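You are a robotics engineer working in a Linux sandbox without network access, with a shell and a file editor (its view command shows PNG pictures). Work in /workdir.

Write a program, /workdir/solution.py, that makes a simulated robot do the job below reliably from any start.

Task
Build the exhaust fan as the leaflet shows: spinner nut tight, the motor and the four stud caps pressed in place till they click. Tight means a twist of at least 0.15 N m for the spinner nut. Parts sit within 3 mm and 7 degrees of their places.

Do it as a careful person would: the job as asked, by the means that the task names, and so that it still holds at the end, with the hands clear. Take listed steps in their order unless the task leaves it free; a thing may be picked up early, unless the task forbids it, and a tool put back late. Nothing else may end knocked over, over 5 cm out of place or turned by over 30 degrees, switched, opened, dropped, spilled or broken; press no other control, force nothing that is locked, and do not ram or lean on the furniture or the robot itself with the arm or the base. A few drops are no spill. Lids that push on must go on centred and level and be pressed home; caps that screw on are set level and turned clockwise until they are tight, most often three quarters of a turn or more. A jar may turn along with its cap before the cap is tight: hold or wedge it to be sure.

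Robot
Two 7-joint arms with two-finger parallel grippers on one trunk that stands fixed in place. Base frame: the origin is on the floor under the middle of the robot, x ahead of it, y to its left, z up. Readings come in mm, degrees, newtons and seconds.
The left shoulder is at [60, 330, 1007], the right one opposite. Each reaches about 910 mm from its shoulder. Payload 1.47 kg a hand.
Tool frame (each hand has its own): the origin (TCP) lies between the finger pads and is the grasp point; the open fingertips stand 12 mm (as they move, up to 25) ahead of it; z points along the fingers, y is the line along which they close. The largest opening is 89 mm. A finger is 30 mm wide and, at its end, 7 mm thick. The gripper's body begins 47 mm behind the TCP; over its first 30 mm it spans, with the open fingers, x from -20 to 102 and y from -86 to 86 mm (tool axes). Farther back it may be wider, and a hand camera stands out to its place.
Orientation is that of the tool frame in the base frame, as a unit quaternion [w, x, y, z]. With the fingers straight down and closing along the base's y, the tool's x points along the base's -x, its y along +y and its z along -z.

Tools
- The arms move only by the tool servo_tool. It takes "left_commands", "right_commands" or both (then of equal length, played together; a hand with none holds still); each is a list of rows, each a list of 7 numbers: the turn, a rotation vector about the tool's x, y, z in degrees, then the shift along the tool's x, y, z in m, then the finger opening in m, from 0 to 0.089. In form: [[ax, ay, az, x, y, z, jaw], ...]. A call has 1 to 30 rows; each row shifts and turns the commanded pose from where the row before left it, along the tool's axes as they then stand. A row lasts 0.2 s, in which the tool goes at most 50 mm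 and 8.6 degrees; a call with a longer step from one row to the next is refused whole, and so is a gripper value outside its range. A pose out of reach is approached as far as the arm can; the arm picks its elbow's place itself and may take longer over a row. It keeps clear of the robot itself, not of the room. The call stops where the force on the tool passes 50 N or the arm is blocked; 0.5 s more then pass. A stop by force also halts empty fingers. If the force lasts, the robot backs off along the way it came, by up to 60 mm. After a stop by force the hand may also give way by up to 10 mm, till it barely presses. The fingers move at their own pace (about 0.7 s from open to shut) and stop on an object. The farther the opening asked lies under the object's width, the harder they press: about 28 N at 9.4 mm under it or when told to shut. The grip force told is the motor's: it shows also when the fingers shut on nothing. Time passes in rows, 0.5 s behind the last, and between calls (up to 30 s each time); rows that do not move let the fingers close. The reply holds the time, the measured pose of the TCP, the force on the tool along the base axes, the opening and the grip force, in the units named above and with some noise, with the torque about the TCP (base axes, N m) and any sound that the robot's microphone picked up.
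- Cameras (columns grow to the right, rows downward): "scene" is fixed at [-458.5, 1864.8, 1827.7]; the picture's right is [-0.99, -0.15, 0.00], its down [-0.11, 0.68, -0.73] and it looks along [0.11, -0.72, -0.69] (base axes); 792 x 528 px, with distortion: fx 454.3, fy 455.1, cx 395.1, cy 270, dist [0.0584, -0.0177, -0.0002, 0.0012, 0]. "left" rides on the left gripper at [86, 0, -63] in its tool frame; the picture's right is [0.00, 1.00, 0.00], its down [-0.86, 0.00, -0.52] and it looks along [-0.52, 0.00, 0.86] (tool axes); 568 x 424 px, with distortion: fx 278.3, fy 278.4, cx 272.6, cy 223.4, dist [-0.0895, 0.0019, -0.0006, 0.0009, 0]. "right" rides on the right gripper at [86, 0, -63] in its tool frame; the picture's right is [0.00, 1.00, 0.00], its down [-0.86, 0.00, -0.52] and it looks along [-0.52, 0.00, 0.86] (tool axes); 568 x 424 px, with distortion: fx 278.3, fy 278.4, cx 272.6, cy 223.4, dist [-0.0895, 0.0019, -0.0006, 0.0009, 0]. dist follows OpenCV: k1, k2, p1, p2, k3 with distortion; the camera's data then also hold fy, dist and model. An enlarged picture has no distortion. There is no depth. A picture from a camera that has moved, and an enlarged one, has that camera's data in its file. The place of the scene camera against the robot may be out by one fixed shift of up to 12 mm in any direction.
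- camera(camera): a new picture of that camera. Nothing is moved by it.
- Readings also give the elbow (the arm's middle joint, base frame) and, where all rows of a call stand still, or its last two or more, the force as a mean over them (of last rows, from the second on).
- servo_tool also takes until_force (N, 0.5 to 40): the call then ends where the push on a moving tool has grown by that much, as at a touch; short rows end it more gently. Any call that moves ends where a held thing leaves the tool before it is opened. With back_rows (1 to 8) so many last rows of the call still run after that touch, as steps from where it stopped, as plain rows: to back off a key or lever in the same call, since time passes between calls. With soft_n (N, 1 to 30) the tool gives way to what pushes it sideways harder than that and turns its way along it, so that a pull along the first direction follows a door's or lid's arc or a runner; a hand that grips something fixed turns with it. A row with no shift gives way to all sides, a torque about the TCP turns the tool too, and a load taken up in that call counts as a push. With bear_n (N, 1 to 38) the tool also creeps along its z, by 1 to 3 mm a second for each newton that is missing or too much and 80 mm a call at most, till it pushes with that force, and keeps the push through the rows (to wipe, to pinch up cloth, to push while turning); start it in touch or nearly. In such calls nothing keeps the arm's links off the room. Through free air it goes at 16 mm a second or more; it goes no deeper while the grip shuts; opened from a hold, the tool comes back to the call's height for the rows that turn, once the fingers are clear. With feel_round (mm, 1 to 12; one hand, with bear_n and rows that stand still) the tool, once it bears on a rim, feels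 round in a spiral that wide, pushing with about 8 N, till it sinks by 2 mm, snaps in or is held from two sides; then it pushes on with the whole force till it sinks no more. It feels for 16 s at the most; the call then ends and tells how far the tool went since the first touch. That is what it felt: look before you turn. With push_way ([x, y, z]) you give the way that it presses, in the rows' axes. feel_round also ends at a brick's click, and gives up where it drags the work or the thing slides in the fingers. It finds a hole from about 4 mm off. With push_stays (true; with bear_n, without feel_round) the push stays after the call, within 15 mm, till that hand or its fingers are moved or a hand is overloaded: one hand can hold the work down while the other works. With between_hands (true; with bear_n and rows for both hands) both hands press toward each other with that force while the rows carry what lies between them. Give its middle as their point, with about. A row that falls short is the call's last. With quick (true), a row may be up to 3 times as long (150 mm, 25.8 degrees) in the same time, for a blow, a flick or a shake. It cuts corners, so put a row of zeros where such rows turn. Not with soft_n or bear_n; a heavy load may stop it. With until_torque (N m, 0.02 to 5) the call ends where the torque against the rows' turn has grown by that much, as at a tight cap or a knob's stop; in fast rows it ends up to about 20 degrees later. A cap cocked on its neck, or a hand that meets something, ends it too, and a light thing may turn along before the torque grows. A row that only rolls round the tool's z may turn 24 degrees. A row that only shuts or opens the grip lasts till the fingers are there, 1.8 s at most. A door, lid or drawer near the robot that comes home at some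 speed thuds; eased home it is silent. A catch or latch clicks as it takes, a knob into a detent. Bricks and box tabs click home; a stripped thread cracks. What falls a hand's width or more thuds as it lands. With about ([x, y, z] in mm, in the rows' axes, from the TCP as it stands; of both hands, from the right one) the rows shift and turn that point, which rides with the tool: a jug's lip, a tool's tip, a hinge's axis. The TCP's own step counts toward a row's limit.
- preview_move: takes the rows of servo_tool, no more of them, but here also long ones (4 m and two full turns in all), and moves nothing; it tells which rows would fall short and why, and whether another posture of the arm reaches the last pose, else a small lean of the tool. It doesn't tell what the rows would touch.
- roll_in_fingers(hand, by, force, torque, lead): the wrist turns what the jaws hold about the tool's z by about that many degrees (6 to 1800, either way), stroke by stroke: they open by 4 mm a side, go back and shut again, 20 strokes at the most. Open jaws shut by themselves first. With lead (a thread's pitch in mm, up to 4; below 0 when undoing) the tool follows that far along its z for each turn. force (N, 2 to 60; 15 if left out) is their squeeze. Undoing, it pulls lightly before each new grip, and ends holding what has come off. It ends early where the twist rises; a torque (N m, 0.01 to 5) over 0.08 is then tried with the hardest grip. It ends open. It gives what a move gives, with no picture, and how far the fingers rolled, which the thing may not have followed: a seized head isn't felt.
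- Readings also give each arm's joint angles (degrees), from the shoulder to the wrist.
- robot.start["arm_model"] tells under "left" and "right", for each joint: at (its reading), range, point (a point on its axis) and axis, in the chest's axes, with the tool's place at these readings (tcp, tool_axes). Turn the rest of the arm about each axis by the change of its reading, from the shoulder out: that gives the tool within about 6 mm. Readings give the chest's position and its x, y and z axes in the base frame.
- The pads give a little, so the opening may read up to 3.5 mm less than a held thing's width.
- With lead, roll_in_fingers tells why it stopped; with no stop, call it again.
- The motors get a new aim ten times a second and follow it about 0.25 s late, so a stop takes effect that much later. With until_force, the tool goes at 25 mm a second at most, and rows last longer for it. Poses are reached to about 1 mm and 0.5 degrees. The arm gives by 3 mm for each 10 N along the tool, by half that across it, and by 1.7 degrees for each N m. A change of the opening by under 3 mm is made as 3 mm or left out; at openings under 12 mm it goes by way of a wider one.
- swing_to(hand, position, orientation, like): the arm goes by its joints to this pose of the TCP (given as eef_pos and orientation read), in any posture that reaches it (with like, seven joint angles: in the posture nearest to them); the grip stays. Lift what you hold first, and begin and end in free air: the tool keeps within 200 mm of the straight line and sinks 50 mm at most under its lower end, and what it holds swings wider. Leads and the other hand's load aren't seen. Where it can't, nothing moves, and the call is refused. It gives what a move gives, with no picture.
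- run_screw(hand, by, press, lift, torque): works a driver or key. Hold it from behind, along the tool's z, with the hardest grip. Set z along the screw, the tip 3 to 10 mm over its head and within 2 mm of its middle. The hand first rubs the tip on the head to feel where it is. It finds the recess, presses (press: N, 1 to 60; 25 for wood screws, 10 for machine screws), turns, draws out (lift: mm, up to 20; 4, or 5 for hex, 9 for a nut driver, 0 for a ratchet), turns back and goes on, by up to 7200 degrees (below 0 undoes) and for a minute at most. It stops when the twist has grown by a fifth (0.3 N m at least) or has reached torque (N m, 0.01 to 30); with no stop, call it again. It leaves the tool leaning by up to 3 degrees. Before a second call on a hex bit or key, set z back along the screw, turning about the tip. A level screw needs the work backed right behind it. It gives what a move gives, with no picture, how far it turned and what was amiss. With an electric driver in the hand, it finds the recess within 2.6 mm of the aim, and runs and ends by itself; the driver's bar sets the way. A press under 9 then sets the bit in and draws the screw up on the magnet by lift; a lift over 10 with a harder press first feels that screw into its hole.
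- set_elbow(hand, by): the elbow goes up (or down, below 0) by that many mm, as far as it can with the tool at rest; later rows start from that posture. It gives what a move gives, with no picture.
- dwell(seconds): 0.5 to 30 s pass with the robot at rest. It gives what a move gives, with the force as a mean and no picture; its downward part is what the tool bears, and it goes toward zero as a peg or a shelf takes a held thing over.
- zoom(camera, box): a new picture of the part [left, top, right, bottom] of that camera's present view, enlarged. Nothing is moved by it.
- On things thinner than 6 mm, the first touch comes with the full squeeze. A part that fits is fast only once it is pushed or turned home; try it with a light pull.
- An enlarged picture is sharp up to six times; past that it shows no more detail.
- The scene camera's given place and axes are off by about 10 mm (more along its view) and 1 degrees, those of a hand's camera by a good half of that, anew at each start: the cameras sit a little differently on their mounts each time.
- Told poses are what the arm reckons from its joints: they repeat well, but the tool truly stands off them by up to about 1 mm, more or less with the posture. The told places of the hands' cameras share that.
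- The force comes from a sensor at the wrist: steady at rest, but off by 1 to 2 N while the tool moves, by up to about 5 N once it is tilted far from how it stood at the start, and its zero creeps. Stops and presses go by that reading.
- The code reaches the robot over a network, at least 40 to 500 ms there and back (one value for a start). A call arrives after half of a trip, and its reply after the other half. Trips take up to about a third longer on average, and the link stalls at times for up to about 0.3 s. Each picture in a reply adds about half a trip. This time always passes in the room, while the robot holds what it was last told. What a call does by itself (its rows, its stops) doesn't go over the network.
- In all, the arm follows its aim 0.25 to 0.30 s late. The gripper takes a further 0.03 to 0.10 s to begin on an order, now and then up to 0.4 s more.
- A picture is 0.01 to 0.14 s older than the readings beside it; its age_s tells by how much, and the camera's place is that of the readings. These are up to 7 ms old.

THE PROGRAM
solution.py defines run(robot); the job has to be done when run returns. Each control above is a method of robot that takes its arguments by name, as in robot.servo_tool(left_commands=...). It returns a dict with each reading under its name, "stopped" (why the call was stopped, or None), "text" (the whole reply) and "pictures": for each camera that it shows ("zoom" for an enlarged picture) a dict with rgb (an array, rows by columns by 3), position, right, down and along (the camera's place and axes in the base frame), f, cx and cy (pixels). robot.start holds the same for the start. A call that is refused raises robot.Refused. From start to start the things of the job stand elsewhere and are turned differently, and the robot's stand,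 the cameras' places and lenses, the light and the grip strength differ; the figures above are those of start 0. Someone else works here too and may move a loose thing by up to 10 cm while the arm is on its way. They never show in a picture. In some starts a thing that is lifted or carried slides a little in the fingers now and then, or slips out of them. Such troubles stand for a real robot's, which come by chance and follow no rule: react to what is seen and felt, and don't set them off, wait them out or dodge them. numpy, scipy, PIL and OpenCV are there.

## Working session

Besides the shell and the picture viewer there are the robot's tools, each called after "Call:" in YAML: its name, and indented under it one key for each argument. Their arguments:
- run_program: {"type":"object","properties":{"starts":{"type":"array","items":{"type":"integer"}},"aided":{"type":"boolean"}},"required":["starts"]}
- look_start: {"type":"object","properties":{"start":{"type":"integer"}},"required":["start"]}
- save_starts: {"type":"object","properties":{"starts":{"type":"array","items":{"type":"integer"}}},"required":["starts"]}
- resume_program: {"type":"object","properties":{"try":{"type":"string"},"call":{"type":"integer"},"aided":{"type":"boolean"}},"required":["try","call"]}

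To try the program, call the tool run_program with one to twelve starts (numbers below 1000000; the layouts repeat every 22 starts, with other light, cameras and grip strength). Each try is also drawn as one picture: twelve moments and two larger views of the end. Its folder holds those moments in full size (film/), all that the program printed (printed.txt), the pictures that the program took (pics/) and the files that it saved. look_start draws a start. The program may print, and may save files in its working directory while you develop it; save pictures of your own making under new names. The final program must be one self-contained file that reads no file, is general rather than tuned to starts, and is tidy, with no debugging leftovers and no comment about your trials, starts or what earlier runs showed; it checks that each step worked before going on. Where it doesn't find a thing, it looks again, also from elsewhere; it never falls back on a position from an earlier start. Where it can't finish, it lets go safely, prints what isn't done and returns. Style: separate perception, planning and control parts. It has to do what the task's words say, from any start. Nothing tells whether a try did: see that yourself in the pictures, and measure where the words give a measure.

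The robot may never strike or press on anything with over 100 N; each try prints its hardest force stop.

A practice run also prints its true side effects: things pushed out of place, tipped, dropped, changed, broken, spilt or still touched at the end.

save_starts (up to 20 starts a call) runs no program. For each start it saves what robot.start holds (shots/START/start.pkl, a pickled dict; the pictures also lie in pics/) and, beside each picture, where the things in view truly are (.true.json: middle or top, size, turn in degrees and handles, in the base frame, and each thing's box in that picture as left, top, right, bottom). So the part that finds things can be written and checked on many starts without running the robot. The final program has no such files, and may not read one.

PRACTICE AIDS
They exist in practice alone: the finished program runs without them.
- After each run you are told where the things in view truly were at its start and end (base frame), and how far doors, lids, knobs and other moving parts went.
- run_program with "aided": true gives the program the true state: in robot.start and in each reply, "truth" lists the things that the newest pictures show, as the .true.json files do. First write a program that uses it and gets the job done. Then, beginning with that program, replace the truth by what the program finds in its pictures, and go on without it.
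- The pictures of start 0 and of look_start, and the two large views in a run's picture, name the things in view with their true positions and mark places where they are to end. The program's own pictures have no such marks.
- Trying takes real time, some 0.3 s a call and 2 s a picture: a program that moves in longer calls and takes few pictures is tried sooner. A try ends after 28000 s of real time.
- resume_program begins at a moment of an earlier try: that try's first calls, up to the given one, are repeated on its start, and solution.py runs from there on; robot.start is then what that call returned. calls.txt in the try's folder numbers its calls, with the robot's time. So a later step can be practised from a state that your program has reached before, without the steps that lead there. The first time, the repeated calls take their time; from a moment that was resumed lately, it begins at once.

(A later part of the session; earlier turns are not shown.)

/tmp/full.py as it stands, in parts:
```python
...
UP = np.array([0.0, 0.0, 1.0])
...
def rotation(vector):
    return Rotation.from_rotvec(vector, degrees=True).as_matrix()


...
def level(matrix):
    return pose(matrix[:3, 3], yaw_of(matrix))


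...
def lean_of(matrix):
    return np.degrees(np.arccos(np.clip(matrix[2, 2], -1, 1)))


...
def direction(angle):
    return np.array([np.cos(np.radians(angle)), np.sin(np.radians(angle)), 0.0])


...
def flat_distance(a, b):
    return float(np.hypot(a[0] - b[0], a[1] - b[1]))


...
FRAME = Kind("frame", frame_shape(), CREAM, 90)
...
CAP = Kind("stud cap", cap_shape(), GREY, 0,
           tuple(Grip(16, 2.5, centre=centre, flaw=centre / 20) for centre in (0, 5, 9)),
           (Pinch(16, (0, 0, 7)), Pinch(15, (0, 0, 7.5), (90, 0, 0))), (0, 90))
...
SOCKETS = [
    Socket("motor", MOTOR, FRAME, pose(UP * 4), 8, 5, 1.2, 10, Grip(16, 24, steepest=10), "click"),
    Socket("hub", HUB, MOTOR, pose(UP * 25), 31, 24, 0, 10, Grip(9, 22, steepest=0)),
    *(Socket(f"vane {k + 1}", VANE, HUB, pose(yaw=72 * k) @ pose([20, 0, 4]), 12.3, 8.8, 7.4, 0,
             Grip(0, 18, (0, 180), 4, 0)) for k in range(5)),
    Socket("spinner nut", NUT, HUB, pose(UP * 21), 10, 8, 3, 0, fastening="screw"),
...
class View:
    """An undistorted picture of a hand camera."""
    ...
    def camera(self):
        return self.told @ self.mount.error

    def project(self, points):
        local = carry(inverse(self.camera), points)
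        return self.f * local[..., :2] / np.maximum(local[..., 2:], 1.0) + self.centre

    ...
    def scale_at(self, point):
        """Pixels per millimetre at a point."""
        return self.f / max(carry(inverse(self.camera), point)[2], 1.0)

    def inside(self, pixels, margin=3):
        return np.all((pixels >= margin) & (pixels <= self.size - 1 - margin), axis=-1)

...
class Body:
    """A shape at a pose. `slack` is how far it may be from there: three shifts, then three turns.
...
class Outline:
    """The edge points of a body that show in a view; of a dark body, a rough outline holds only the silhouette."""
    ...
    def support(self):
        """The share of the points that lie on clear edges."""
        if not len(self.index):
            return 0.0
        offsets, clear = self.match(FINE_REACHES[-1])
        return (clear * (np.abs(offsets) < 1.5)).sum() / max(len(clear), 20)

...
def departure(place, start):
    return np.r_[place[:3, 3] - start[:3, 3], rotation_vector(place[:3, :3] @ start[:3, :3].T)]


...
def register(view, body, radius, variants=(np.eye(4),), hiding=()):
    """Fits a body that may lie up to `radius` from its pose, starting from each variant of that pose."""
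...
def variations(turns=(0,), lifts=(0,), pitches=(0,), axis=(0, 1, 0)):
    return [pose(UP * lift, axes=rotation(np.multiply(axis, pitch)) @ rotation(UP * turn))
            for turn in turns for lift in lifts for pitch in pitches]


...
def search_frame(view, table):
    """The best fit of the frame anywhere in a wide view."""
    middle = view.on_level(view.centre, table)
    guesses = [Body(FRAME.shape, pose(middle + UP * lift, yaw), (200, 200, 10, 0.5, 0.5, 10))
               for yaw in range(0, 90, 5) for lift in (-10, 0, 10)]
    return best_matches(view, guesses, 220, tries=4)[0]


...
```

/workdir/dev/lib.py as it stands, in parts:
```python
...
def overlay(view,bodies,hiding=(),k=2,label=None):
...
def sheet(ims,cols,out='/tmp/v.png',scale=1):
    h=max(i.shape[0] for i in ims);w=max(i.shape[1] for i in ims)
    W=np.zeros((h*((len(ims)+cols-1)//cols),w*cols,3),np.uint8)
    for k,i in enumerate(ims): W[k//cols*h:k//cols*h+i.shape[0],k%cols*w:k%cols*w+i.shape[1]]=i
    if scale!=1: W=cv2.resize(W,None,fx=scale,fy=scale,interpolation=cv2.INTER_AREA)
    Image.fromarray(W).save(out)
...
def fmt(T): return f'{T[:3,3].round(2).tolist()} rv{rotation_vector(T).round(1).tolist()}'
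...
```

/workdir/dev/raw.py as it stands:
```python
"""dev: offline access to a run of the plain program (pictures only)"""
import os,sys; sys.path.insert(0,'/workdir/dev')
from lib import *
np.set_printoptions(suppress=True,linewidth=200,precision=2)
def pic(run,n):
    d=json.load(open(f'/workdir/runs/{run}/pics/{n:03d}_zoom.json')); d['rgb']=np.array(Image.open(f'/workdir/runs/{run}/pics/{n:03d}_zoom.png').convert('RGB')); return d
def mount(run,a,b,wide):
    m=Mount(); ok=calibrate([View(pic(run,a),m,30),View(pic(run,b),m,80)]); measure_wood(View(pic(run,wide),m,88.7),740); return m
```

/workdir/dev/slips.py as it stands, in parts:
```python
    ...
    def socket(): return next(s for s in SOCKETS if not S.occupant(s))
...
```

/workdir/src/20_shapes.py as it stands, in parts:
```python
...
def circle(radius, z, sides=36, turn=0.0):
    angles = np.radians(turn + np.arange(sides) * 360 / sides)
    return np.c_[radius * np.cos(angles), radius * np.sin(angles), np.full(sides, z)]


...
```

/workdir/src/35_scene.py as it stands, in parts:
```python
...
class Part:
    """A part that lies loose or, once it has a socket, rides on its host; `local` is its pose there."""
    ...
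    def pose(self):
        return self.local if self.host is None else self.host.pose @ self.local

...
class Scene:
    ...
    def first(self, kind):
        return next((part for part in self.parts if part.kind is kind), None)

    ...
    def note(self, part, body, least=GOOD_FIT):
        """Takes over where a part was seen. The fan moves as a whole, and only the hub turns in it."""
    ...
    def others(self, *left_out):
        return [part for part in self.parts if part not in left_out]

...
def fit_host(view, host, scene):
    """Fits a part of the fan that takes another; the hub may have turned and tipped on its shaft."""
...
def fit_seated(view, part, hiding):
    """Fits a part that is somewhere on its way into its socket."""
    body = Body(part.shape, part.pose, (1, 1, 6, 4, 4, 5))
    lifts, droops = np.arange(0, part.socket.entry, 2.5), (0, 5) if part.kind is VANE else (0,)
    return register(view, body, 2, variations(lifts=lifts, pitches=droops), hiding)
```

```bash
cd /workdir; cat src/50_plan.py; cat src/25_parts.py
```

```text
# ======================================================================================
# Planning
# ======================================================================================

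EASY_STRETCH, FULL_STRETCH = 612.0, 634.0
FULL_ROLL, FULL_TILT = 145.0, 56.0
UPRIGHT_REACH = 692.0       # how far from the left shoulder the fan's axis may be
FINGER_PLAY = 12.0          # how much wider than a part the fingers open
TIGHT_PLAY = 6.0            # the same for a part that lies awkwardly


def wrist_roll(side, tool):
    """How far the wrist has to roll from the middle of its range."""
    return wrap(heading_of(tool) - bearing(tool[:3, 3] - SHOULDERS[side]))


def stretch(side, tool):
    """The distance from shoulder to wrist that a tool pose asks for."""
    x, y, z = carry(inverse(tool), SHOULDERS[side])
    return np.hypot(np.hypot(x, y) - 76, z + 247)


def viewpoint(point, distance, heading, tilt):
    """The tool pose from which the camera looks straight at a point."""
    axes = attitude(heading, tilt)
    return pose(point - axes @ carry(CAMERA_IN_TOOL, UP * distance), axes=axes)


def fingertip_pose(grip, turn, tilt, ahead):
    """The tool's pose in the part's frame, with the middle of the fingertips `ahead` of the grip's centre."""
    tip = pose([grip.centre, 0, grip.floor + FINGER_HALF_WIDTH * np.sin(np.radians(tilt))], axes=attitude(turn, tilt))
    return shifted(tip, ahead * direction(turn)) @ pose(-UP * tip_reach(grip.width))


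def grasp_pose(grip, turn, tilt):
    return fingertip_pose(grip, turn, tilt, 4 * np.sin(np.radians(tilt)))


def thumb_pose(thumb, turn, tilt):
    """Tilted fingers press with their lowest corner."""
    return fingertip_pose(thumb, turn, tilt, FINGER_HALF_WIDTH * np.cos(np.radians(tilt)) if tilt else 0.0)


def clearance(tool, shut, opened, points):
    """How far points stay from the gripper while its fingers go between two openings."""
    if not len(points):
        return np.inf
    x, y, z = carry(inverse(tool), points).T
    side, back = np.abs(y), z - max(tip_reach(shut), tip_reach(opened))
    gaps = [np.maximum.reduce([np.abs(x) - half_width, shut / 2 - side, side - opened / 2 - thickness, back + start])
            for half_width, thickness, start in ((FINGER_HALF_WIDTH, 7, 0), (7.8, 14, 8), (16, 30, 38))]
    gaps += [np.maximum.reduce([x - 110, rear - x, side - 86, z + start]) for rear, start in ((-20, 47), (-55, 77))]
    return float(np.min(gaps))


def lowest_point(tool, width):
    """The height of the gripper's lowest point while its fingers work on something of a width."""
    outer = (width + FINGER_PLAY) / 2 + 7
    hull = [*product((-FINGER_HALF_WIDTH, FINGER_HALF_WIDTH), (-outer, outer), [tip_reach(width)]),
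            *product((-20, 110), (-86, 86), [-47]), *product([-55], (-86, 86), [-77])]
    return carry(tool, hull)[:, 2].min()


def reach_cost(side, tool):
    length, roll = stretch(side, shifted(tool, UP * 20)), abs(wrist_roll(side, tool))
    if length > FULL_STRETCH or roll > FULL_ROLL:
        return np.inf
    return max(0.0, length - EASY_STRETCH) / 12 + (roll / 110) ** 2


def pose_cost(side, tool, width, obstacles, floor, play=FINGER_PLAY):
    """How awkward it is to work the fingers at a tool pose; infinite where it can't be done."""
    if tilt_of(tool) > FULL_TILT or not np.isfinite(reach_cost(side, tool)):
        return np.inf
    room = lowest_point(tool, width) - floor + 1
    if room > 0.2:
        room = min(room, clearance(tool, width, width + play, obstacles))
    return reach_cost(side, tool) + max(0.0, 4 - room) / 2 if room > 0.2 else np.inf


@dataclass(frozen=True)
class Transfer:
    """How one hand takes a part to a goal; `hold` is the tool's pose in the part's frame."""

    cost: float
    side: str
    width: float
    hold: np.ndarray
    goal: np.ndarray
    righting: bool = False      # the part is let go leaning, to fall upright

    @property
    def opening(self):
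        return self.width + (TIGHT_PLAY if self.righting else FINGER_PLAY)


@lru_cache(maxsize=None)
def holds_of(kind):
    """The grips, tool poses and costs that don't meet the part itself."""
    holds = []
    for grip in kind.grips:
        for turn, tilt in product(grip.turns, range(0, grip.steepest + 1, 5)):
            hold = grasp_pose(grip, turn, tilt)
            if clearance(hold, grip.width + 2, grip.width + FINGER_PLAY, kind.shape.cloud) > 0.5:
                holds.append((grip, hold, grip.flaw + tilt / 15))
    return holds


@lru_cache(maxsize=None)
def pinches_of(kind):
    """The widths, tool poses and costs of the pinches, from all sides, that don't meet the part itself."""
    holds = []
    for pinch, swing, turn, aside, depth in product(kind.pinches, range(0, 360, 10), (0, 180),
                                                    range(-12, 13, 6), (3, 6, 10)):
        hold = pose(pinch.middle, axes=rotation(pinch.turn) @ rotation([0, swing, 0]))
        hold = hold @ pose([aside, 0, depth - tip_reach(pinch.width)], turn)
        if clearance(hold, pinch.width + 2, pinch.width + TIGHT_PLAY, kind.shape.cloud) > 0.5:
            holds += [(pinch.width, alike @ hold, abs(aside) / 10 + 6 / depth) for alike in kind.alike]
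    return holds


def rough_pinches(part):
    """The widths, tool poses and costs of pinches on any two opposite spots of a part as it lies."""
    points, holds = carry(part.pose, part.shape.points[::2]), []
    for heading, tilt, bank in product(range(0, 360, 10), (0, 15, 30, 45), (-15, 0, 15)):
        axes = attitude(heading, tilt) @ rotation([bank, 0, 0])
        x, y, z = (points @ axes).T
        for aside, tip in product(np.arange(x.min() - 10, x.max() + 11, 5), np.arange(z.min() + 5, z.max() + 3, 3)):
            outside = np.maximum(np.abs(x - aside) - FINGER_HALF_WIDTH, z - tip)
            touched, gripped = outside < 1, y[outside < -2]
            if len(gripped) < 20 or np.ptp(y[touched]) > min(np.ptp(gripped) + 2, FULL_OPENING - 15):
                continue
            ends = y[touched].min(), y[touched].max()
            first, second = (np.c_[x, z][touched & (np.abs(y - end) < 0.7)].mean(axis=0) for end in ends)
            width, skew = np.ptp(ends), np.linalg.norm(first - second) / np.ptp(ends)
            hold = inverse(part.pose) @ pose(axes=axes) @ pose([aside, np.mean(ends), tip - tip_reach(width)])
            if skew < 0.35 and clearance(hold, width + 2, width + TIGHT_PLAY, part.shape.cloud) > 0.5:
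                holds.append((width, hold, 8 * skew))
    return holds


def surroundings(kind, place, obstacles):
    """The obstacles near a part at a place, and the height of its lowest point."""
    floor = carry(place, kind.shape.corners)[:, 2].min()
    return nearby(obstacles[obstacles[:, 2] > floor], place[:3, 3], 190), floor


def hold_costs(side, kind, place, obstacles):
    """The cost of each hold (rows) from each of the part's alike sides (columns) at a place."""
    around = surroundings(kind, place, obstacles)
    return np.array([[pose_cost(side, place @ turn @ hold, grip.width, *around) for turn in kind.alike]
                     for grip, hold, _ in holds_of(kind)])


def best_transfer(side, kind, taking, leaving, goal):
    """The cheapest hold for both ends. A part that isn't round rather keeps the way it faces."""
    turned_over = 3.0 * (kind.symmetry > 0) * (1 - np.eye(len(kind.alike)))
    own = np.array([cost for _, _, cost in holds_of(kind)])
    costs = own[:, None, None] + taking[:, :, None] + leaving[:, None, :] + turned_over
    index, first, last = np.unravel_index(costs.argmin(), costs.shape)
    grip, hold, _ = holds_of(kind)[index]
    return Transfer(costs.min(), side, grip.width, kind.alike[first] @ hold,
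                    goal @ kind.alike[last] @ inverse(kind.alike[first]))


def socket_pose(scene, socket):
    return scene.first(socket.host).pose @ socket.place


def parking_places(scene, kind, obstacles, spare):
    """Poses on bare table in easy reach of both hands, if possible with `spare` mm of it around the part."""
    centre = kind.shape.corners.mean(axis=0) * [1, 1, 0]
    radius = np.hypot(*(kind.shape.corners - centre)[:, :2].T).max()
    spots = scene.chart.free_spots()
    spots = spots[spots[:, 2] > 0.75 * radius]
    if not len(spots):
        return []
    away = np.max([np.hypot(*(spots[:, :2] - shoulder[:2]).T) for shoulder in SHOULDERS.values()], axis=0)
    merit = np.minimum(spots[:, 2], radius + spare) - np.maximum(away - 650, 0) / 2 - away / 50
    for spot in spots[np.argsort(-merit)]:
        if not len(nearby(obstacles, spot, radius + 8)):
            return [pose([*spot[:2], scene.table], yaw) @ pose(-centre)
                    for yaw in (range(-180, 180, 30) if kind.symmetry else (0,))]
    return []


def plan_route(scene, part, socket):
    """The part's next move: by the left hand to its socket, or by the right to a parking place."""
    kind, obstacles, start = part.kind, scene.obstacles(part), settled(part.pose)
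    goal = socket_pose(scene, socket)
    leaving = hold_costs("left", kind, shifted(goal, UP * socket.release), obstacles)
    leaving[[tilt_of(hold) > socket.steepest + 1 for _, hold, _ in holds_of(kind)]] = np.inf
    direct = best_transfer("left", kind, hold_costs("left", kind, start, obstacles), leaving, goal)
    options = [(direct.cost, direct)]
    if direct.cost > 5:
        taking = hold_costs("right", kind, start, obstacles)
        for place in parking_places(scene, kind, obstacles, 15):
            fetch = best_transfer("right", kind, taking, hold_costs("right", kind, place, obstacles), place)
            if np.isfinite(fetch.cost):
                parked = hold_costs("left", kind, fetch.goal @ kind.rest[0], obstacles)
                options.append((fetch.cost + best_transfer("left", kind, parked, leaving, goal).cost + 2, fetch))
    cost, transfer = min(options, key=lambda option: option[0])
    return transfer if np.isfinite(cost) and scene.misses_at(start @ transfer.hold) < 2 else None


def release_tilts(scene, side, spot):
    """How the fingers may be tilted at a spot; nearly level only where the wrist is then clear of the table."""
    wrist = spot + 260 * direction(bearing(SHOULDERS[side] - spot))
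    return np.arange(-25, FULL_TILT if len(nearby(scene.chart.top(), wrist, 90)) else 81, 5)


def plan_righting(scene, part, pinches):
    """The move that brings a fallen or wedged part onto bare table, as nearly upright as a hand can turn it."""
    kind, obstacles = part.kind, scene.obstacles(part)
    places = parking_places(scene, kind, obstacles, 40)
    if not places:
        return None
    spot = carry(places[0], kind.shape.corners).mean(axis=0)
    tilts = {side: release_tilts(scene, side, spot) for side in SHOULDERS}
    around, picks = surroundings(kind, part.pose, obstacles), []
    for side, (width, hold, flaw) in product(SHOULDERS, pinches):
        tool = part.pose @ hold
        cost = pose_cost(side, tool, width, *around, TIGHT_PLAY)
        if np.isfinite(cost):
            cost += flaw + tilt_of(tool) / 15 + 5 * scene.misses_at(tool)
            for tilt in tilts[side]:
                lean = lean_of(attitude(0, tilt) @ hold[:3, :3].T)
                strain = abs(tilt) / 15 + 4 * (tilt > FULL_TILT)
                picks.append((cost + strain + (lean / 15) ** 2, side, width, hold, tilt))
    around, options = nearby(obstacles, spot, 190), []
    for cost, side, width, hold, tilt in sorted(picks, key=lambda pick: pick[0])[:300]:
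        for roll in range(-90, 91, 45) if tilt < FULL_TILT else (0,):
            tool = pose(axes=attitude(bearing(spot - SHOULDERS[side]) + roll, tilt))
            corners = carry(tool @ inverse(hold), kind.shape.corners)
            fall = max(0.0, corners[:, 2].min() - lowest_point(tool, width) + 2)
            tool = shifted(tool, [*(spot - corners.mean(axis=0))[:2], scene.table + fall - corners[:, 2].min()])
            if np.isfinite(reach_cost(side, tool)) and clearance(tool, width, width + FINGER_PLAY, around) > 3:
                options.append(Transfer(cost + fall / 3 + reach_cost(side, tool), side, width, hold,
                                        tool @ inverse(hold), True))
    return min(options, key=lambda option: option.cost, default=None)


def choose_part(scene, socket):
    """The loose part to bring to a socket and its next move: first one that lies in the fan, else the nearest."""
    parts = sorted(scene.loose(socket.kind), key=lambda part: flat_distance(part.position, SHOULDERS["left"]))
    astray = [part for part in parts if scene.in_ring(part)]
    plans = (lambda part: plan_route(scene, part, socket),
             lambda part: plan_righting(scene, part, pinches_of(part.kind)),
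             lambda part: plan_righting(scene, part, rough_pinches(part)))
    for group, plan in product((astray, parts), plans):
        for part in group:
            transfer = plan(part)
            if transfer:
                return part, transfer
    raise Setback(f"no way to take the {socket.kind.name}" if parts else f"no loose {socket.kind.name} is seen")


def hovering(part, transfer, height):
    """The tool pose on the way to a grasp from which the fingers are `height` over the part."""
    tool = settled(part.pose) @ transfer.hold
    way = UP - tool[2, 1] * tool[:3, 1]
    return shifted(tool, way / way[2] * (part.corners[:, 2].max() + height - lowest_point(tool, transfer.width)))


def plan_thumb(scene, part):
    """The tool pose at which the fingertips touch a fitted part from above."""
    thumb, obstacles = part.socket.thumb, nearby(scene.obstacles(part), part.position, 190)
    options = []
    for turn, heading, tilt in product(part.kind.alike, thumb.turns, range(0, thumb.steepest + 1, 5)):
        tool = level(part.pose) @ turn @ thumb_pose(thumb, heading, tilt)
        room = clearance(shifted(tool, UP * 2), thumb.width, thumb.width, obstacles)
        options.append((reach_cost("left", tool) + tilt / 10 + (0 if room > 0.5 else 100), tool))
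    return min(options, key=lambda option: option[0])[1]


def travel_level(start, target, hanging, radius, obstacles):
    """The lowest height at which the TCP may cross, with `hanging` mm below it out to `radius`."""
    way = (target - start)[:2]
    share = np.clip((obstacles[:, :2] - start[:2]) @ way / max(way @ way, 1e-6), 0, 1)
    aside = np.hypot(*(obstacles[:, :2] - start[:2] - share[:, None] * way).T)
    return max(obstacles[aside < radius + 12, 2].max(initial=0) + hanging + 12,
               obstacles[aside < 160, 2].max(initial=0) + 20)


def peek_offset(kind, tool):
    """A step aside after which the held part no longer hides its socket from the camera."""
    if kind in (GUARD, CAP):
        return np.zeros(3)
    across = direction(heading_of(tool) + 90)
    inward = -np.sign(across @ (tool[:3, 3] - SHOULDERS["left"]))
    return inward * across * 38 if kind is VANE else -direction(heading_of(tool)) * 30


def entry_attitude(kind, hold):
    """A vane that droops in the fingers goes on drooping: levelling it would lower the fingers onto the hub."""
    droop = np.clip(np.degrees(np.arcsin(hold[0, 2])), 0, 3.5) if kind is VANE else 0.0
    return pose(axes=rotation([0, droop, 0]))


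def socket_surroundings(host, socket):
    if socket.kind is CAP:
        return carry(host.pose @ socket.place, oblong(35, 35, 0))
    return carry(host.pose, oblong(42, 42, 8)) if socket.kind is MOTOR else host.corners


def inspection_pose(point):
    heading = bearing(point - SHOULDERS["left"])
    poses = [viewpoint(point, 170, heading, tilt) for tilt in range(0, 50, 5)]
    return next((tool for tool in poses if stretch("left", tool) < FULL_STRETCH - 6), poses[-1])


def plan_drag(scene):
    """The tool pose on the frame's ring and the shift that bring the fan within the left hand's upright reach."""
    frame = scene.frame
    toward = (SHOULDERS["left"] - frame.position) * [1, 1, 0]
    away = np.linalg.norm(toward)
    if away <= UPRIGHT_REACH:
        return None
    wanted = np.clip(away - 40, UPRIGHT_REACH - 14, UPRIGHT_REACH - 4)
    fan = [part for part in scene.parts if part is frame or part.socket]
    others = cKDTree(scene.obstacles(*fan)[:, :2])
    outline = carry(frame.pose, frame.shape.cloud)[:, :2]
    options = []
    for swerve in range(-40, 41, 5):
        way = direction(bearing(toward) + swerve)
        ahead = toward @ way
        length = ahead - np.sqrt(ahead ** 2 - away ** 2 + wanted ** 2)
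        room = min(others.query(outline + way[:2] * length * share)[0].min() for share in (0.5, 1))
        options.append((length + 2 * max(0.0, 8 - room), way, length))
    _, way, length = min(options, key=lambda option: option[0])
    tool = pose(frame.position + way * RING_RADIUS + UP * 57, axes=attitude(bearing(-way) + 90))
    return tool, way * length


def finger_shape():
    """One finger, with its origin in the middle of the gripping face's tip."""
    upright = pose(axes=rotation([-90, 0, 0]))

    def slab(half_width, corner, tip, length, inner, outer):
        faces = [(half_width, length / 2, inner), (half_width, length / 2, outer)]
        return boxed(faces, corner).placed(pose([0, 0, tip - length / 2]) @ upright)

    return Shape([slab(14.6, 2.9, -1.05, 37.3, 0, 2), slab(15.8, 3.2, -0.2, 39.4, 2, 6.9),
                  slab(7.8, 5.0, -8.35, 45, 6.9, 13.85)], 0.7, dark=True,
                 blanks=[slab(15, 0, -39, 60, 3, 26), slab(12, 0, -50, 50, 26, 45)])


RING_RADIUS = 78.7


def frame_shape():
    open_ends = dict(bottom=False, top=False)
    lofts = [boxed([(96, 96, 1), (98, 98, 1), (98, 98, 26), (81, 81, 26)], 10, **open_ends),
             turned([(79.5, 43.75), (77.2, 43.75), (77.2, 0.5)], 48, **open_ends),
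             boxed([(29.95, 29.95, 4), (29.95, 29.95, 12), (27.8, 27.8, 12), (26.3, 26.3, 10.3), (26.3, 26.3, 4)],
                   bottom=False)]
    for turn in (0, 90, 180, 270):
        lofts.append(turned([(3, 26), (3, 36.6), (0.8, 39)], 16).placed(pose(yaw=turn) @ pose([77, 77, 0])))
        lofts.append(boxed([(24, 7.95, 0.5), (24, 7.95, 3.55)]).placed(pose(yaw=turn) @ pose([54, 0, 0])))
    return Shape(lofts, 1.5, blanks=[turned([(80.2, 26), (80.2, 43.6), (79.5, 43.6)], 24, **open_ends)])


def motor_shape():
    return Shape([boxed([(26, 26, 0), (26, 26, 18.5), (24.5, 24.5, 20)]),
                  turned([(22, 20), (22, 22.5), (20.5, 24)]), turned([(6, 24), (6, 25)], 16),
                  turned([(2.95, 25), (2.95, 55), (2, 56)], 16)], 0.8)


def hub_shape():
    tabs = [boxed([(4, 1.72, 4), (4, 1.72, 15.15), (2.93, 0.63, 16.3)]).placed(pose(yaw=turn) @ pose([20, 0, 0]))
            for turn in range(0, 360, 72)]
    return Shape([turned([(28, 0.6), (28, 4)], 48),
                  turned([(8, 4), (8, 22), (3.25, 22), (3.25, 4)], 24, top=False), *tabs], 0.6)


def vane_shape():
    high = np.array([(7, 5, 13.8), (13.75, 7.9, 15.45), (25.65, 17.85, 17.85), (39.9, 25, 18),
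                     (48.15, 23, 17.25), (52.15, 15.05, 14.7), (54, 7.1, 12.2)])
    low = high * [1, -1, -1] + UP * 19.8
    return Shape([boxed([(4.17, 1.89, 0), (7.5, 5.3, 0), (7.5, 5.3, 18), (4.17, 1.89, 18), (4.17, 1.89, 0)],
                        bottom=False, top=False),
                  Loft([[a, b, b - UP * 1.75, a - UP * 1.75] for a, b in zip(high, low)], bottom=False)], 0.6)


def nut_shape():
    return Shape([turned([(24, 0.1), (24, 3.55)], 48), turned([(13.65, 3.55), (13.65, 15.9), (11.6, 18)])],
                 0.7, dark=True)


def knob_lofts():
    return [turned([(19, 47), (19, 49)]), turned([(14, 49), (14, 61.8), (12, 64)])]


def guard_shape():
    lofts = knob_lofts()
    for turn in (45, 135, 225, 315):
        lofts.append(boxed([(17.15, 8.4, 0), (17.15, 8.4, 0.8)], 4.7).placed(pose(yaw=turn) @ pose([100.9, 0, 0])))
        lofts.append(turned([(3.62, 0.82), (3.6, 0.82), (3.6, 0.81)], 20, bottom=False, top=False)
                     .placed(pose(yaw=turn) @ pose([108.9, 0, 0])))
    return Shape(lofts, 0.8, blanks=[turned([(86, 0), (86, 24), (81.5, 46.5), (19, 46.5)], 24, bottom=False)])


def cap_shape():
    return Shape([turned([(8, 0), (8, 13), (6, 15)])], 0.4, dark=True)


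@dataclass(frozen=True)
class Grip:
    """A way to hold a part, in the part's frame."""

    width: float
    floor: float                # the height of the fingers' lowest point
    turns: tuple = (0,)         # headings of the tool
    centre: float = 0.0         # where the fingertips stand along the part's x
    steepest: int = 40          # the most that the fingers may be tilted
    flaw: float = 0.0           # how much less sure it is than the part's best grip


@dataclass(frozen=True)
class Pinch:
    """Two opposite faces by which a part can be taken from any side, in the part's frame."""

    width: float
    middle: tuple
    turn: tuple = (0, 0, 0)     # the rotation vector that takes y to the line between the faces


@dataclass(frozen=True, eq=False)
class Kind:
    name: str
    shape: Shape
    colour: tuple
    symmetry: int               # the turn after which it looks the same; 0 if it is round
    grips: tuple = ()
    pinches: tuple = ()
    leans: tuple = tuple(range(0, 181, 15))     # how it may come to lie after a fall
    rest: tuple = (np.eye(4),)  # how it settles on bare table, from upright

    @property
    def height(self):
        return self.shape.corners[:, 2].max()

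    @property
    def alike(self):
        """Turns about its axis that change nothing."""
        return [pose(yaw=turn) for turn in range(0, 360, self.symmetry or 15)]


# Colours are ranges of warmth against the table's.
BLUE, GREY, CREAM, WOOD, ORANGE = (-1.3, -0.67), (-0.67, -0.36), (-0.4, -0.15), (-0.17, 0.2), (0.25, 3.0)

FINGER = finger_shape()
KNOB = Shape(knob_lofts())
FRAME = Kind("frame", frame_shape(), CREAM, 90)
MOTOR = Kind("motor", motor_shape(), GREY, 90, (Grip(52, 3), Grip(52, 8, flaw=0.5)),
             (Pinch(52, (0, 0, 10)), Pinch(6, (0, 0, 38)), Pinch(6, (0, 0, 38), (0, 0, 45))))
HUB = Kind("hub", hub_shape(), GREY, 72,
           (Grip(44.4, 5.5, (90, 270), 1.8, 10), Grip(46.7, 5.5, (0, 180), 5.8, flaw=0.7)),
           tuple(Pinch(56, (0, 0, 2.3), (0, 0, turn)) for turn in (0, 12, 24)))
VANE = Kind("vane", vane_shape(), ORANGE, 360,
            tuple(Grip(10.6, floor, (0, 180), centre, flaw=floor / 8 - (centre + 9.5) / 3)
                  for floor in (3, 11) for centre in (-9.5, -13, -16.5)),
            (Pinch(10.6, (0, 0, 9)), Pinch(18, (0, 0, 9), (90, 0, 0)), Pinch(61.5, (23.3, 0, 9), (0, 0, 90)),
             Pinch(4.6, (47, 0, 9), (108, 0, 0))),
            tuple(range(0, 91, 15)),
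            (pose([7.5, 5.3, 0], axes=rotation([-17.7, 11.5, 0])) @ pose([-7.5, -5.3, 0]),))
NUT = Kind("spinner nut", nut_shape(), GREY, 0, (Grip(27, 5),),
           (Pinch(27, (0, 0, 11)), Pinch(48, (0, 0, 1.8)), Pinch(18, (0, 0, 9), (90, 0, 0))))
GUARD = Kind("guard", guard_shape(), ORANGE, 90, (Grip(28, 50.5, (-30, -15, 0, 15, 30), steepest=30),),
             leans=(0, 8, 16, 24, 32))
CAP = Kind("stud cap", cap_shape(), GREY, 0,
           tuple(Grip(16, 2.5, centre=centre, flaw=centre / 20) for centre in (0, 5, 9)),
           (Pinch(16, (0, 0, 7)), Pinch(15, (0, 0, 7.5), (90, 0, 0))), (0, 90))


@dataclass(frozen=True, eq=False)
class Socket:
    """Where a part goes on its host; heights count from the part's final place."""

    name: str
    kind: Kind
    host: Kind
    place: np.ndarray
    entry: float                # where the part first meets its host
    caught: float               # under which it can no longer miss its way
    release: float              # where the fingers let go
    steepest: int               # the most that the fingers may be tilted there
    thumb: Grip = None          # where the fingertips press the part home
    fastening: str = None       # "click" or "screw"


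SOCKETS = [
    Socket("motor", MOTOR, FRAME, pose(UP * 4), 8, 5, 1.2, 10, Grip(16, 24, steepest=10), "click"),
    Socket("hub", HUB, MOTOR, pose(UP * 25), 31, 24, 0, 10, Grip(9, 22, steepest=0)),
    *(Socket(f"vane {k + 1}", VANE, HUB, pose(yaw=72 * k) @ pose([20, 0, 4]), 12.3, 8.8, 7.4, 0,
             Grip(0, 18, (0, 180), 4, 0)) for k in range(5)),
    Socket("spinner nut", NUT, HUB, pose(UP * 21), 10, 8, 3, 0, fastening="screw"),
    Socket("guard", GUARD, FRAME, pose(UP * 26), 18, 8, 0, 30, Grip(0, 64, steepest=20)),
    *(Socket(f"stud cap {k + 1}", CAP, FRAME, pose(yaw=90 * k) @ pose([77, 77, 27.5]), 11.5, 10, 7, 40,
             Grip(0, 15, steepest=35), "click") for k in range(4)),
]
```

```bash
cd /workdir; cat runs/040_start39620/printed.txt >/dev/null; ls runs/040_start39620/; cd dev; cat > t_.py <<'E'
from raw import *
run='040_start39620'
m=mount(run,6,9,21)
print(departure(m.error,np.eye(4)))
v=View(pic(run,561),m,88.7)
fr=Body(FRAME.shape,pose([700,100,746],-90),(200,200,10,.5,.5,10))
w=View(pic(run,565),m,88.7)
r=search_frame(w,745); print(fmt(r.pose),r.support)
w=View(pic(run,566),m,88.7)
b=register(w,Body(FRAME.shape,level(r.pose),(8,8,3,.3,.3,5)),8,variations((-4,-2,0,2,4))); print(fmt(b.pose),b.support)
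sc=Scene(); frame=Part(FRAME,level(b.pose)); sc.parts.append(frame)
def seat(socket):
    p=Part(socket.kind,socket.place); p.host=sc.first(socket.host); p.socket=socket; sc.parts.append(p); return p
for s in SOCKETS[:9]: seat(s)
caps=[seat(s) for s in SOCKETS[9:]]
for c in caps: print(c.position)
cap=min(caps,key=lambda c:flat_distance(c.position,np.array([616,145,0])))
seen=fit_host(v,frame,sc); print('frame',fmt(seen.pose),seen.support); sc.note(frame,seen)
body=fit_seated(v,cap,sc.others(cap)); print(fmt(body.pose),body.support, departure(body.pose,cap.pose))
o=Outline(v,body,sc.others(cap)); print(len(o.index),o.support(),Outline(v,body,sc.others(cap),rough=True).support())
im=overlay(v,[body],sc.others(cap),k=5)
u,vv=(v.project(body.pose[:3,3])*5).astype(int)
raw_=cv2.resize(v.rgb,None,fx=5,fy=5,interpolation=cv2.INTER_CUBIC)
g=np.uint8(255*(raw_/255.)**.45)
sheet([x[vv-250:vv+450,u-300:u+300] for x in (im,raw_,g)],3)
E
python t_.py
```

```text
calls.txt
film
film.png
pics
printed.txt
solution.py
[-2.3  -1.81 -2.32 -0.23 -0.43  0.09]
[692.38, 69.61, 742.0] rv[-0.0, 0.0, 1.9] 0.7523850661057693
[692.04, 69.35, 741.83] rv[-0.0, 0.1, 2.0] 0.687758902616279
[766.36 148.94 769.33]
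[612.45 143.67 769.33]
[617.73 -10.24 769.33]
[771.63  -4.97 769.33]
frame [693.5, 69.42, 741.72] rv[0.1, 0.0, 1.9] 0.9740686526243714
[613.96, 144.23, 771.52] rv[4.1, 2.2, 92.0] 0.4614716526875243 [-0.08  0.35  2.3   1.15  3.98  0.19]
319 0.4648863 0.68965524
```

View /tmp/v.png

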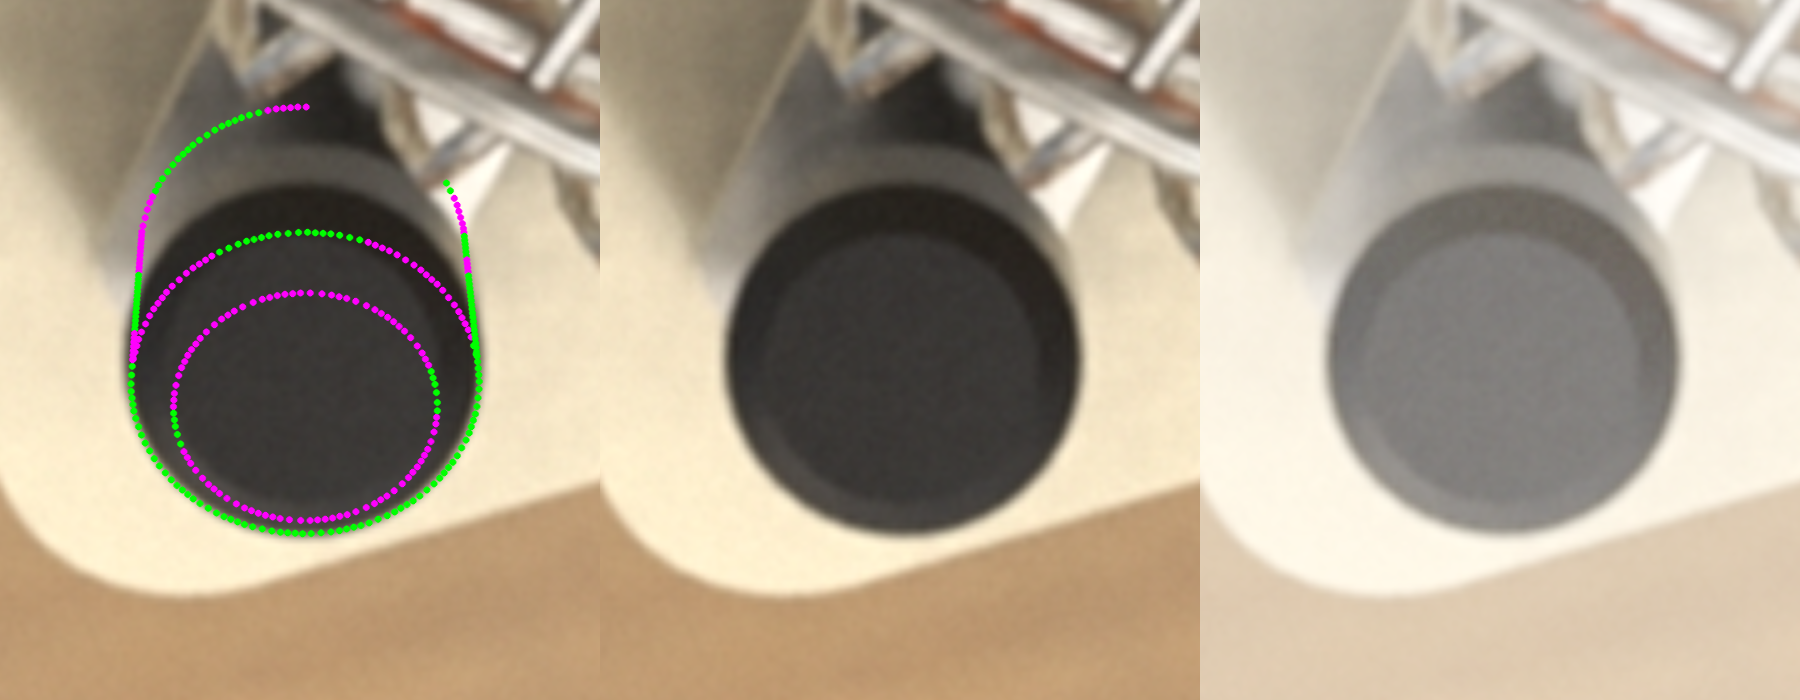

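```bash
cd /workdir/dev; cat >> t_.py <<'E'
ims=[]
for n in (561,565,566,567,569,572,573,574,575,576,578,579,580,581,585,587,589,590,591,592,605,615,626,686,694,695):
    v=View(pic(run,n),m,88.7); c=cap.pose[:3,3]+UP*8
    px=v.project(c)
    if not v.inside(px,10): continue
    s=v.scale_at(c); k=14/s
    M=np.array([[k,0,200-k*px[0]],[0,k,200-k*px[1]]]); im=cv2.warpAffine(v.rgb,M,(400,400),flags=cv2.INTER_CUBIC)
    im=np.uint8(255*(im/255.)**.7)
    leans=[pose(UP*l,axes=rotation(direction(h)*a)) for l in (0,3,6) for a in (12,24) for h in range(0,360,45)]+variations(lifts=(0,3,6))
    b=register(v,Body(CAP.shape,cap.pose,(4,4,6,20,20,5)),4,leans,sc.others(cap))
    o=Outline(v,b,sc.others(cap))
    for p in o.pixels[::3]: cv2.circle(im,tuple(np.int32(M@np.r_[p,1])),1,(0,255,0),-1)
    cv2.putText(im,f'{n} s{b.support:.2f} lean{lean_of(b.pose):.0f}',(5,20),0,.7,(255,0,0),2); ims.append(im)
    print(n,round(s,1),v.camera[:3,3],departure(b.pose,cap.pose),b.support)
sheet(ims[:15],5)
E
python t_.py
```

```text
[-2.3  -1.81 -2.32 -0.23 -0.43  0.09]
[692.38, 69.61, 742.0] rv[-0.0, 0.0, 1.9] 0.7523850661057693
[692.04, 69.35, 741.83] rv[-0.0, 0.1, 2.0] 0.687758902616279
[766.36 148.94 769.33]
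[612.45 143.67 769.33]
[617.73 -10.24 769.33]
[771.63  -4.97 769.33]
frame [693.5, 69.42, 741.72] rv[0.1, 0.0, 1.9] 0.9740686526243714
[613.96, 144.23, 771.52] rv[4.1, 2.2, 92.0] 0.4614716526875243 [-0.08  0.35  2.3   1.15  3.98  0.19]
319 0.4648863 0.68965524
561 4.2 [700.54 117.21 915.66] [-2.97  1.93  5.99 11.7  29.49 -0.65] 0.877167450754266
565 0.7 [ 672.2   101.41 1053.42] [-1.15  2.13  1.31  8.44 13.78  0.99] 0.890760977056962
566 1.9 [ 672.1   102.21 1053.32] [-2.7   0.78  1.08  4.38 22.29 -0.03] 0.7912608458932522
569 0.7 [ 672.81  362.91 1053.61] [-1.13 -3.77  4.63 -8.54 13.45  0.35] 0.8244644921305576
574 4.3 [ 672.91  362.51 1053.61] [-2.8  -3.46  4.48  3.72 22.76 -0.31] 0.8449702569615771
580 4.3 [ 672.91  362.51 1053.61] [-2.69 -3.41  4.65  3.66 22.76 -0.39] 0.8487406592805126
585 0.7 [ 671.71 -176.6  1053.42] [ 0.4   2.87  5.93  2.24 21.47  0.02] 0.9534458334929024
605 4.9 [636.15  77.68 910.42] [-0.99  0.56  5.85  4.73 22.38 -0.35] 0.6547754788469072
615 4.8 [637.75  77.78 910.42] [-1.17  1.1  -0.06  0.9   0.09  0.42] 0.751343041920592
626 5.0 [642.31  68.47 903.55] [-0.94  1.06  0.25  1.16  0.23 -1.31] 0.7851596211278161
694 0.7 [ 672.1   102.01 1054.52] [-1.61  1.23  2.04  7.58  8.27  0.04] 0.8324449943773674
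695 1.9 [ 672.    103.11 1054.32] [-2.32  1.29 -2.47  2.9  -0.47 -0.07] 0.9542962885412033
```

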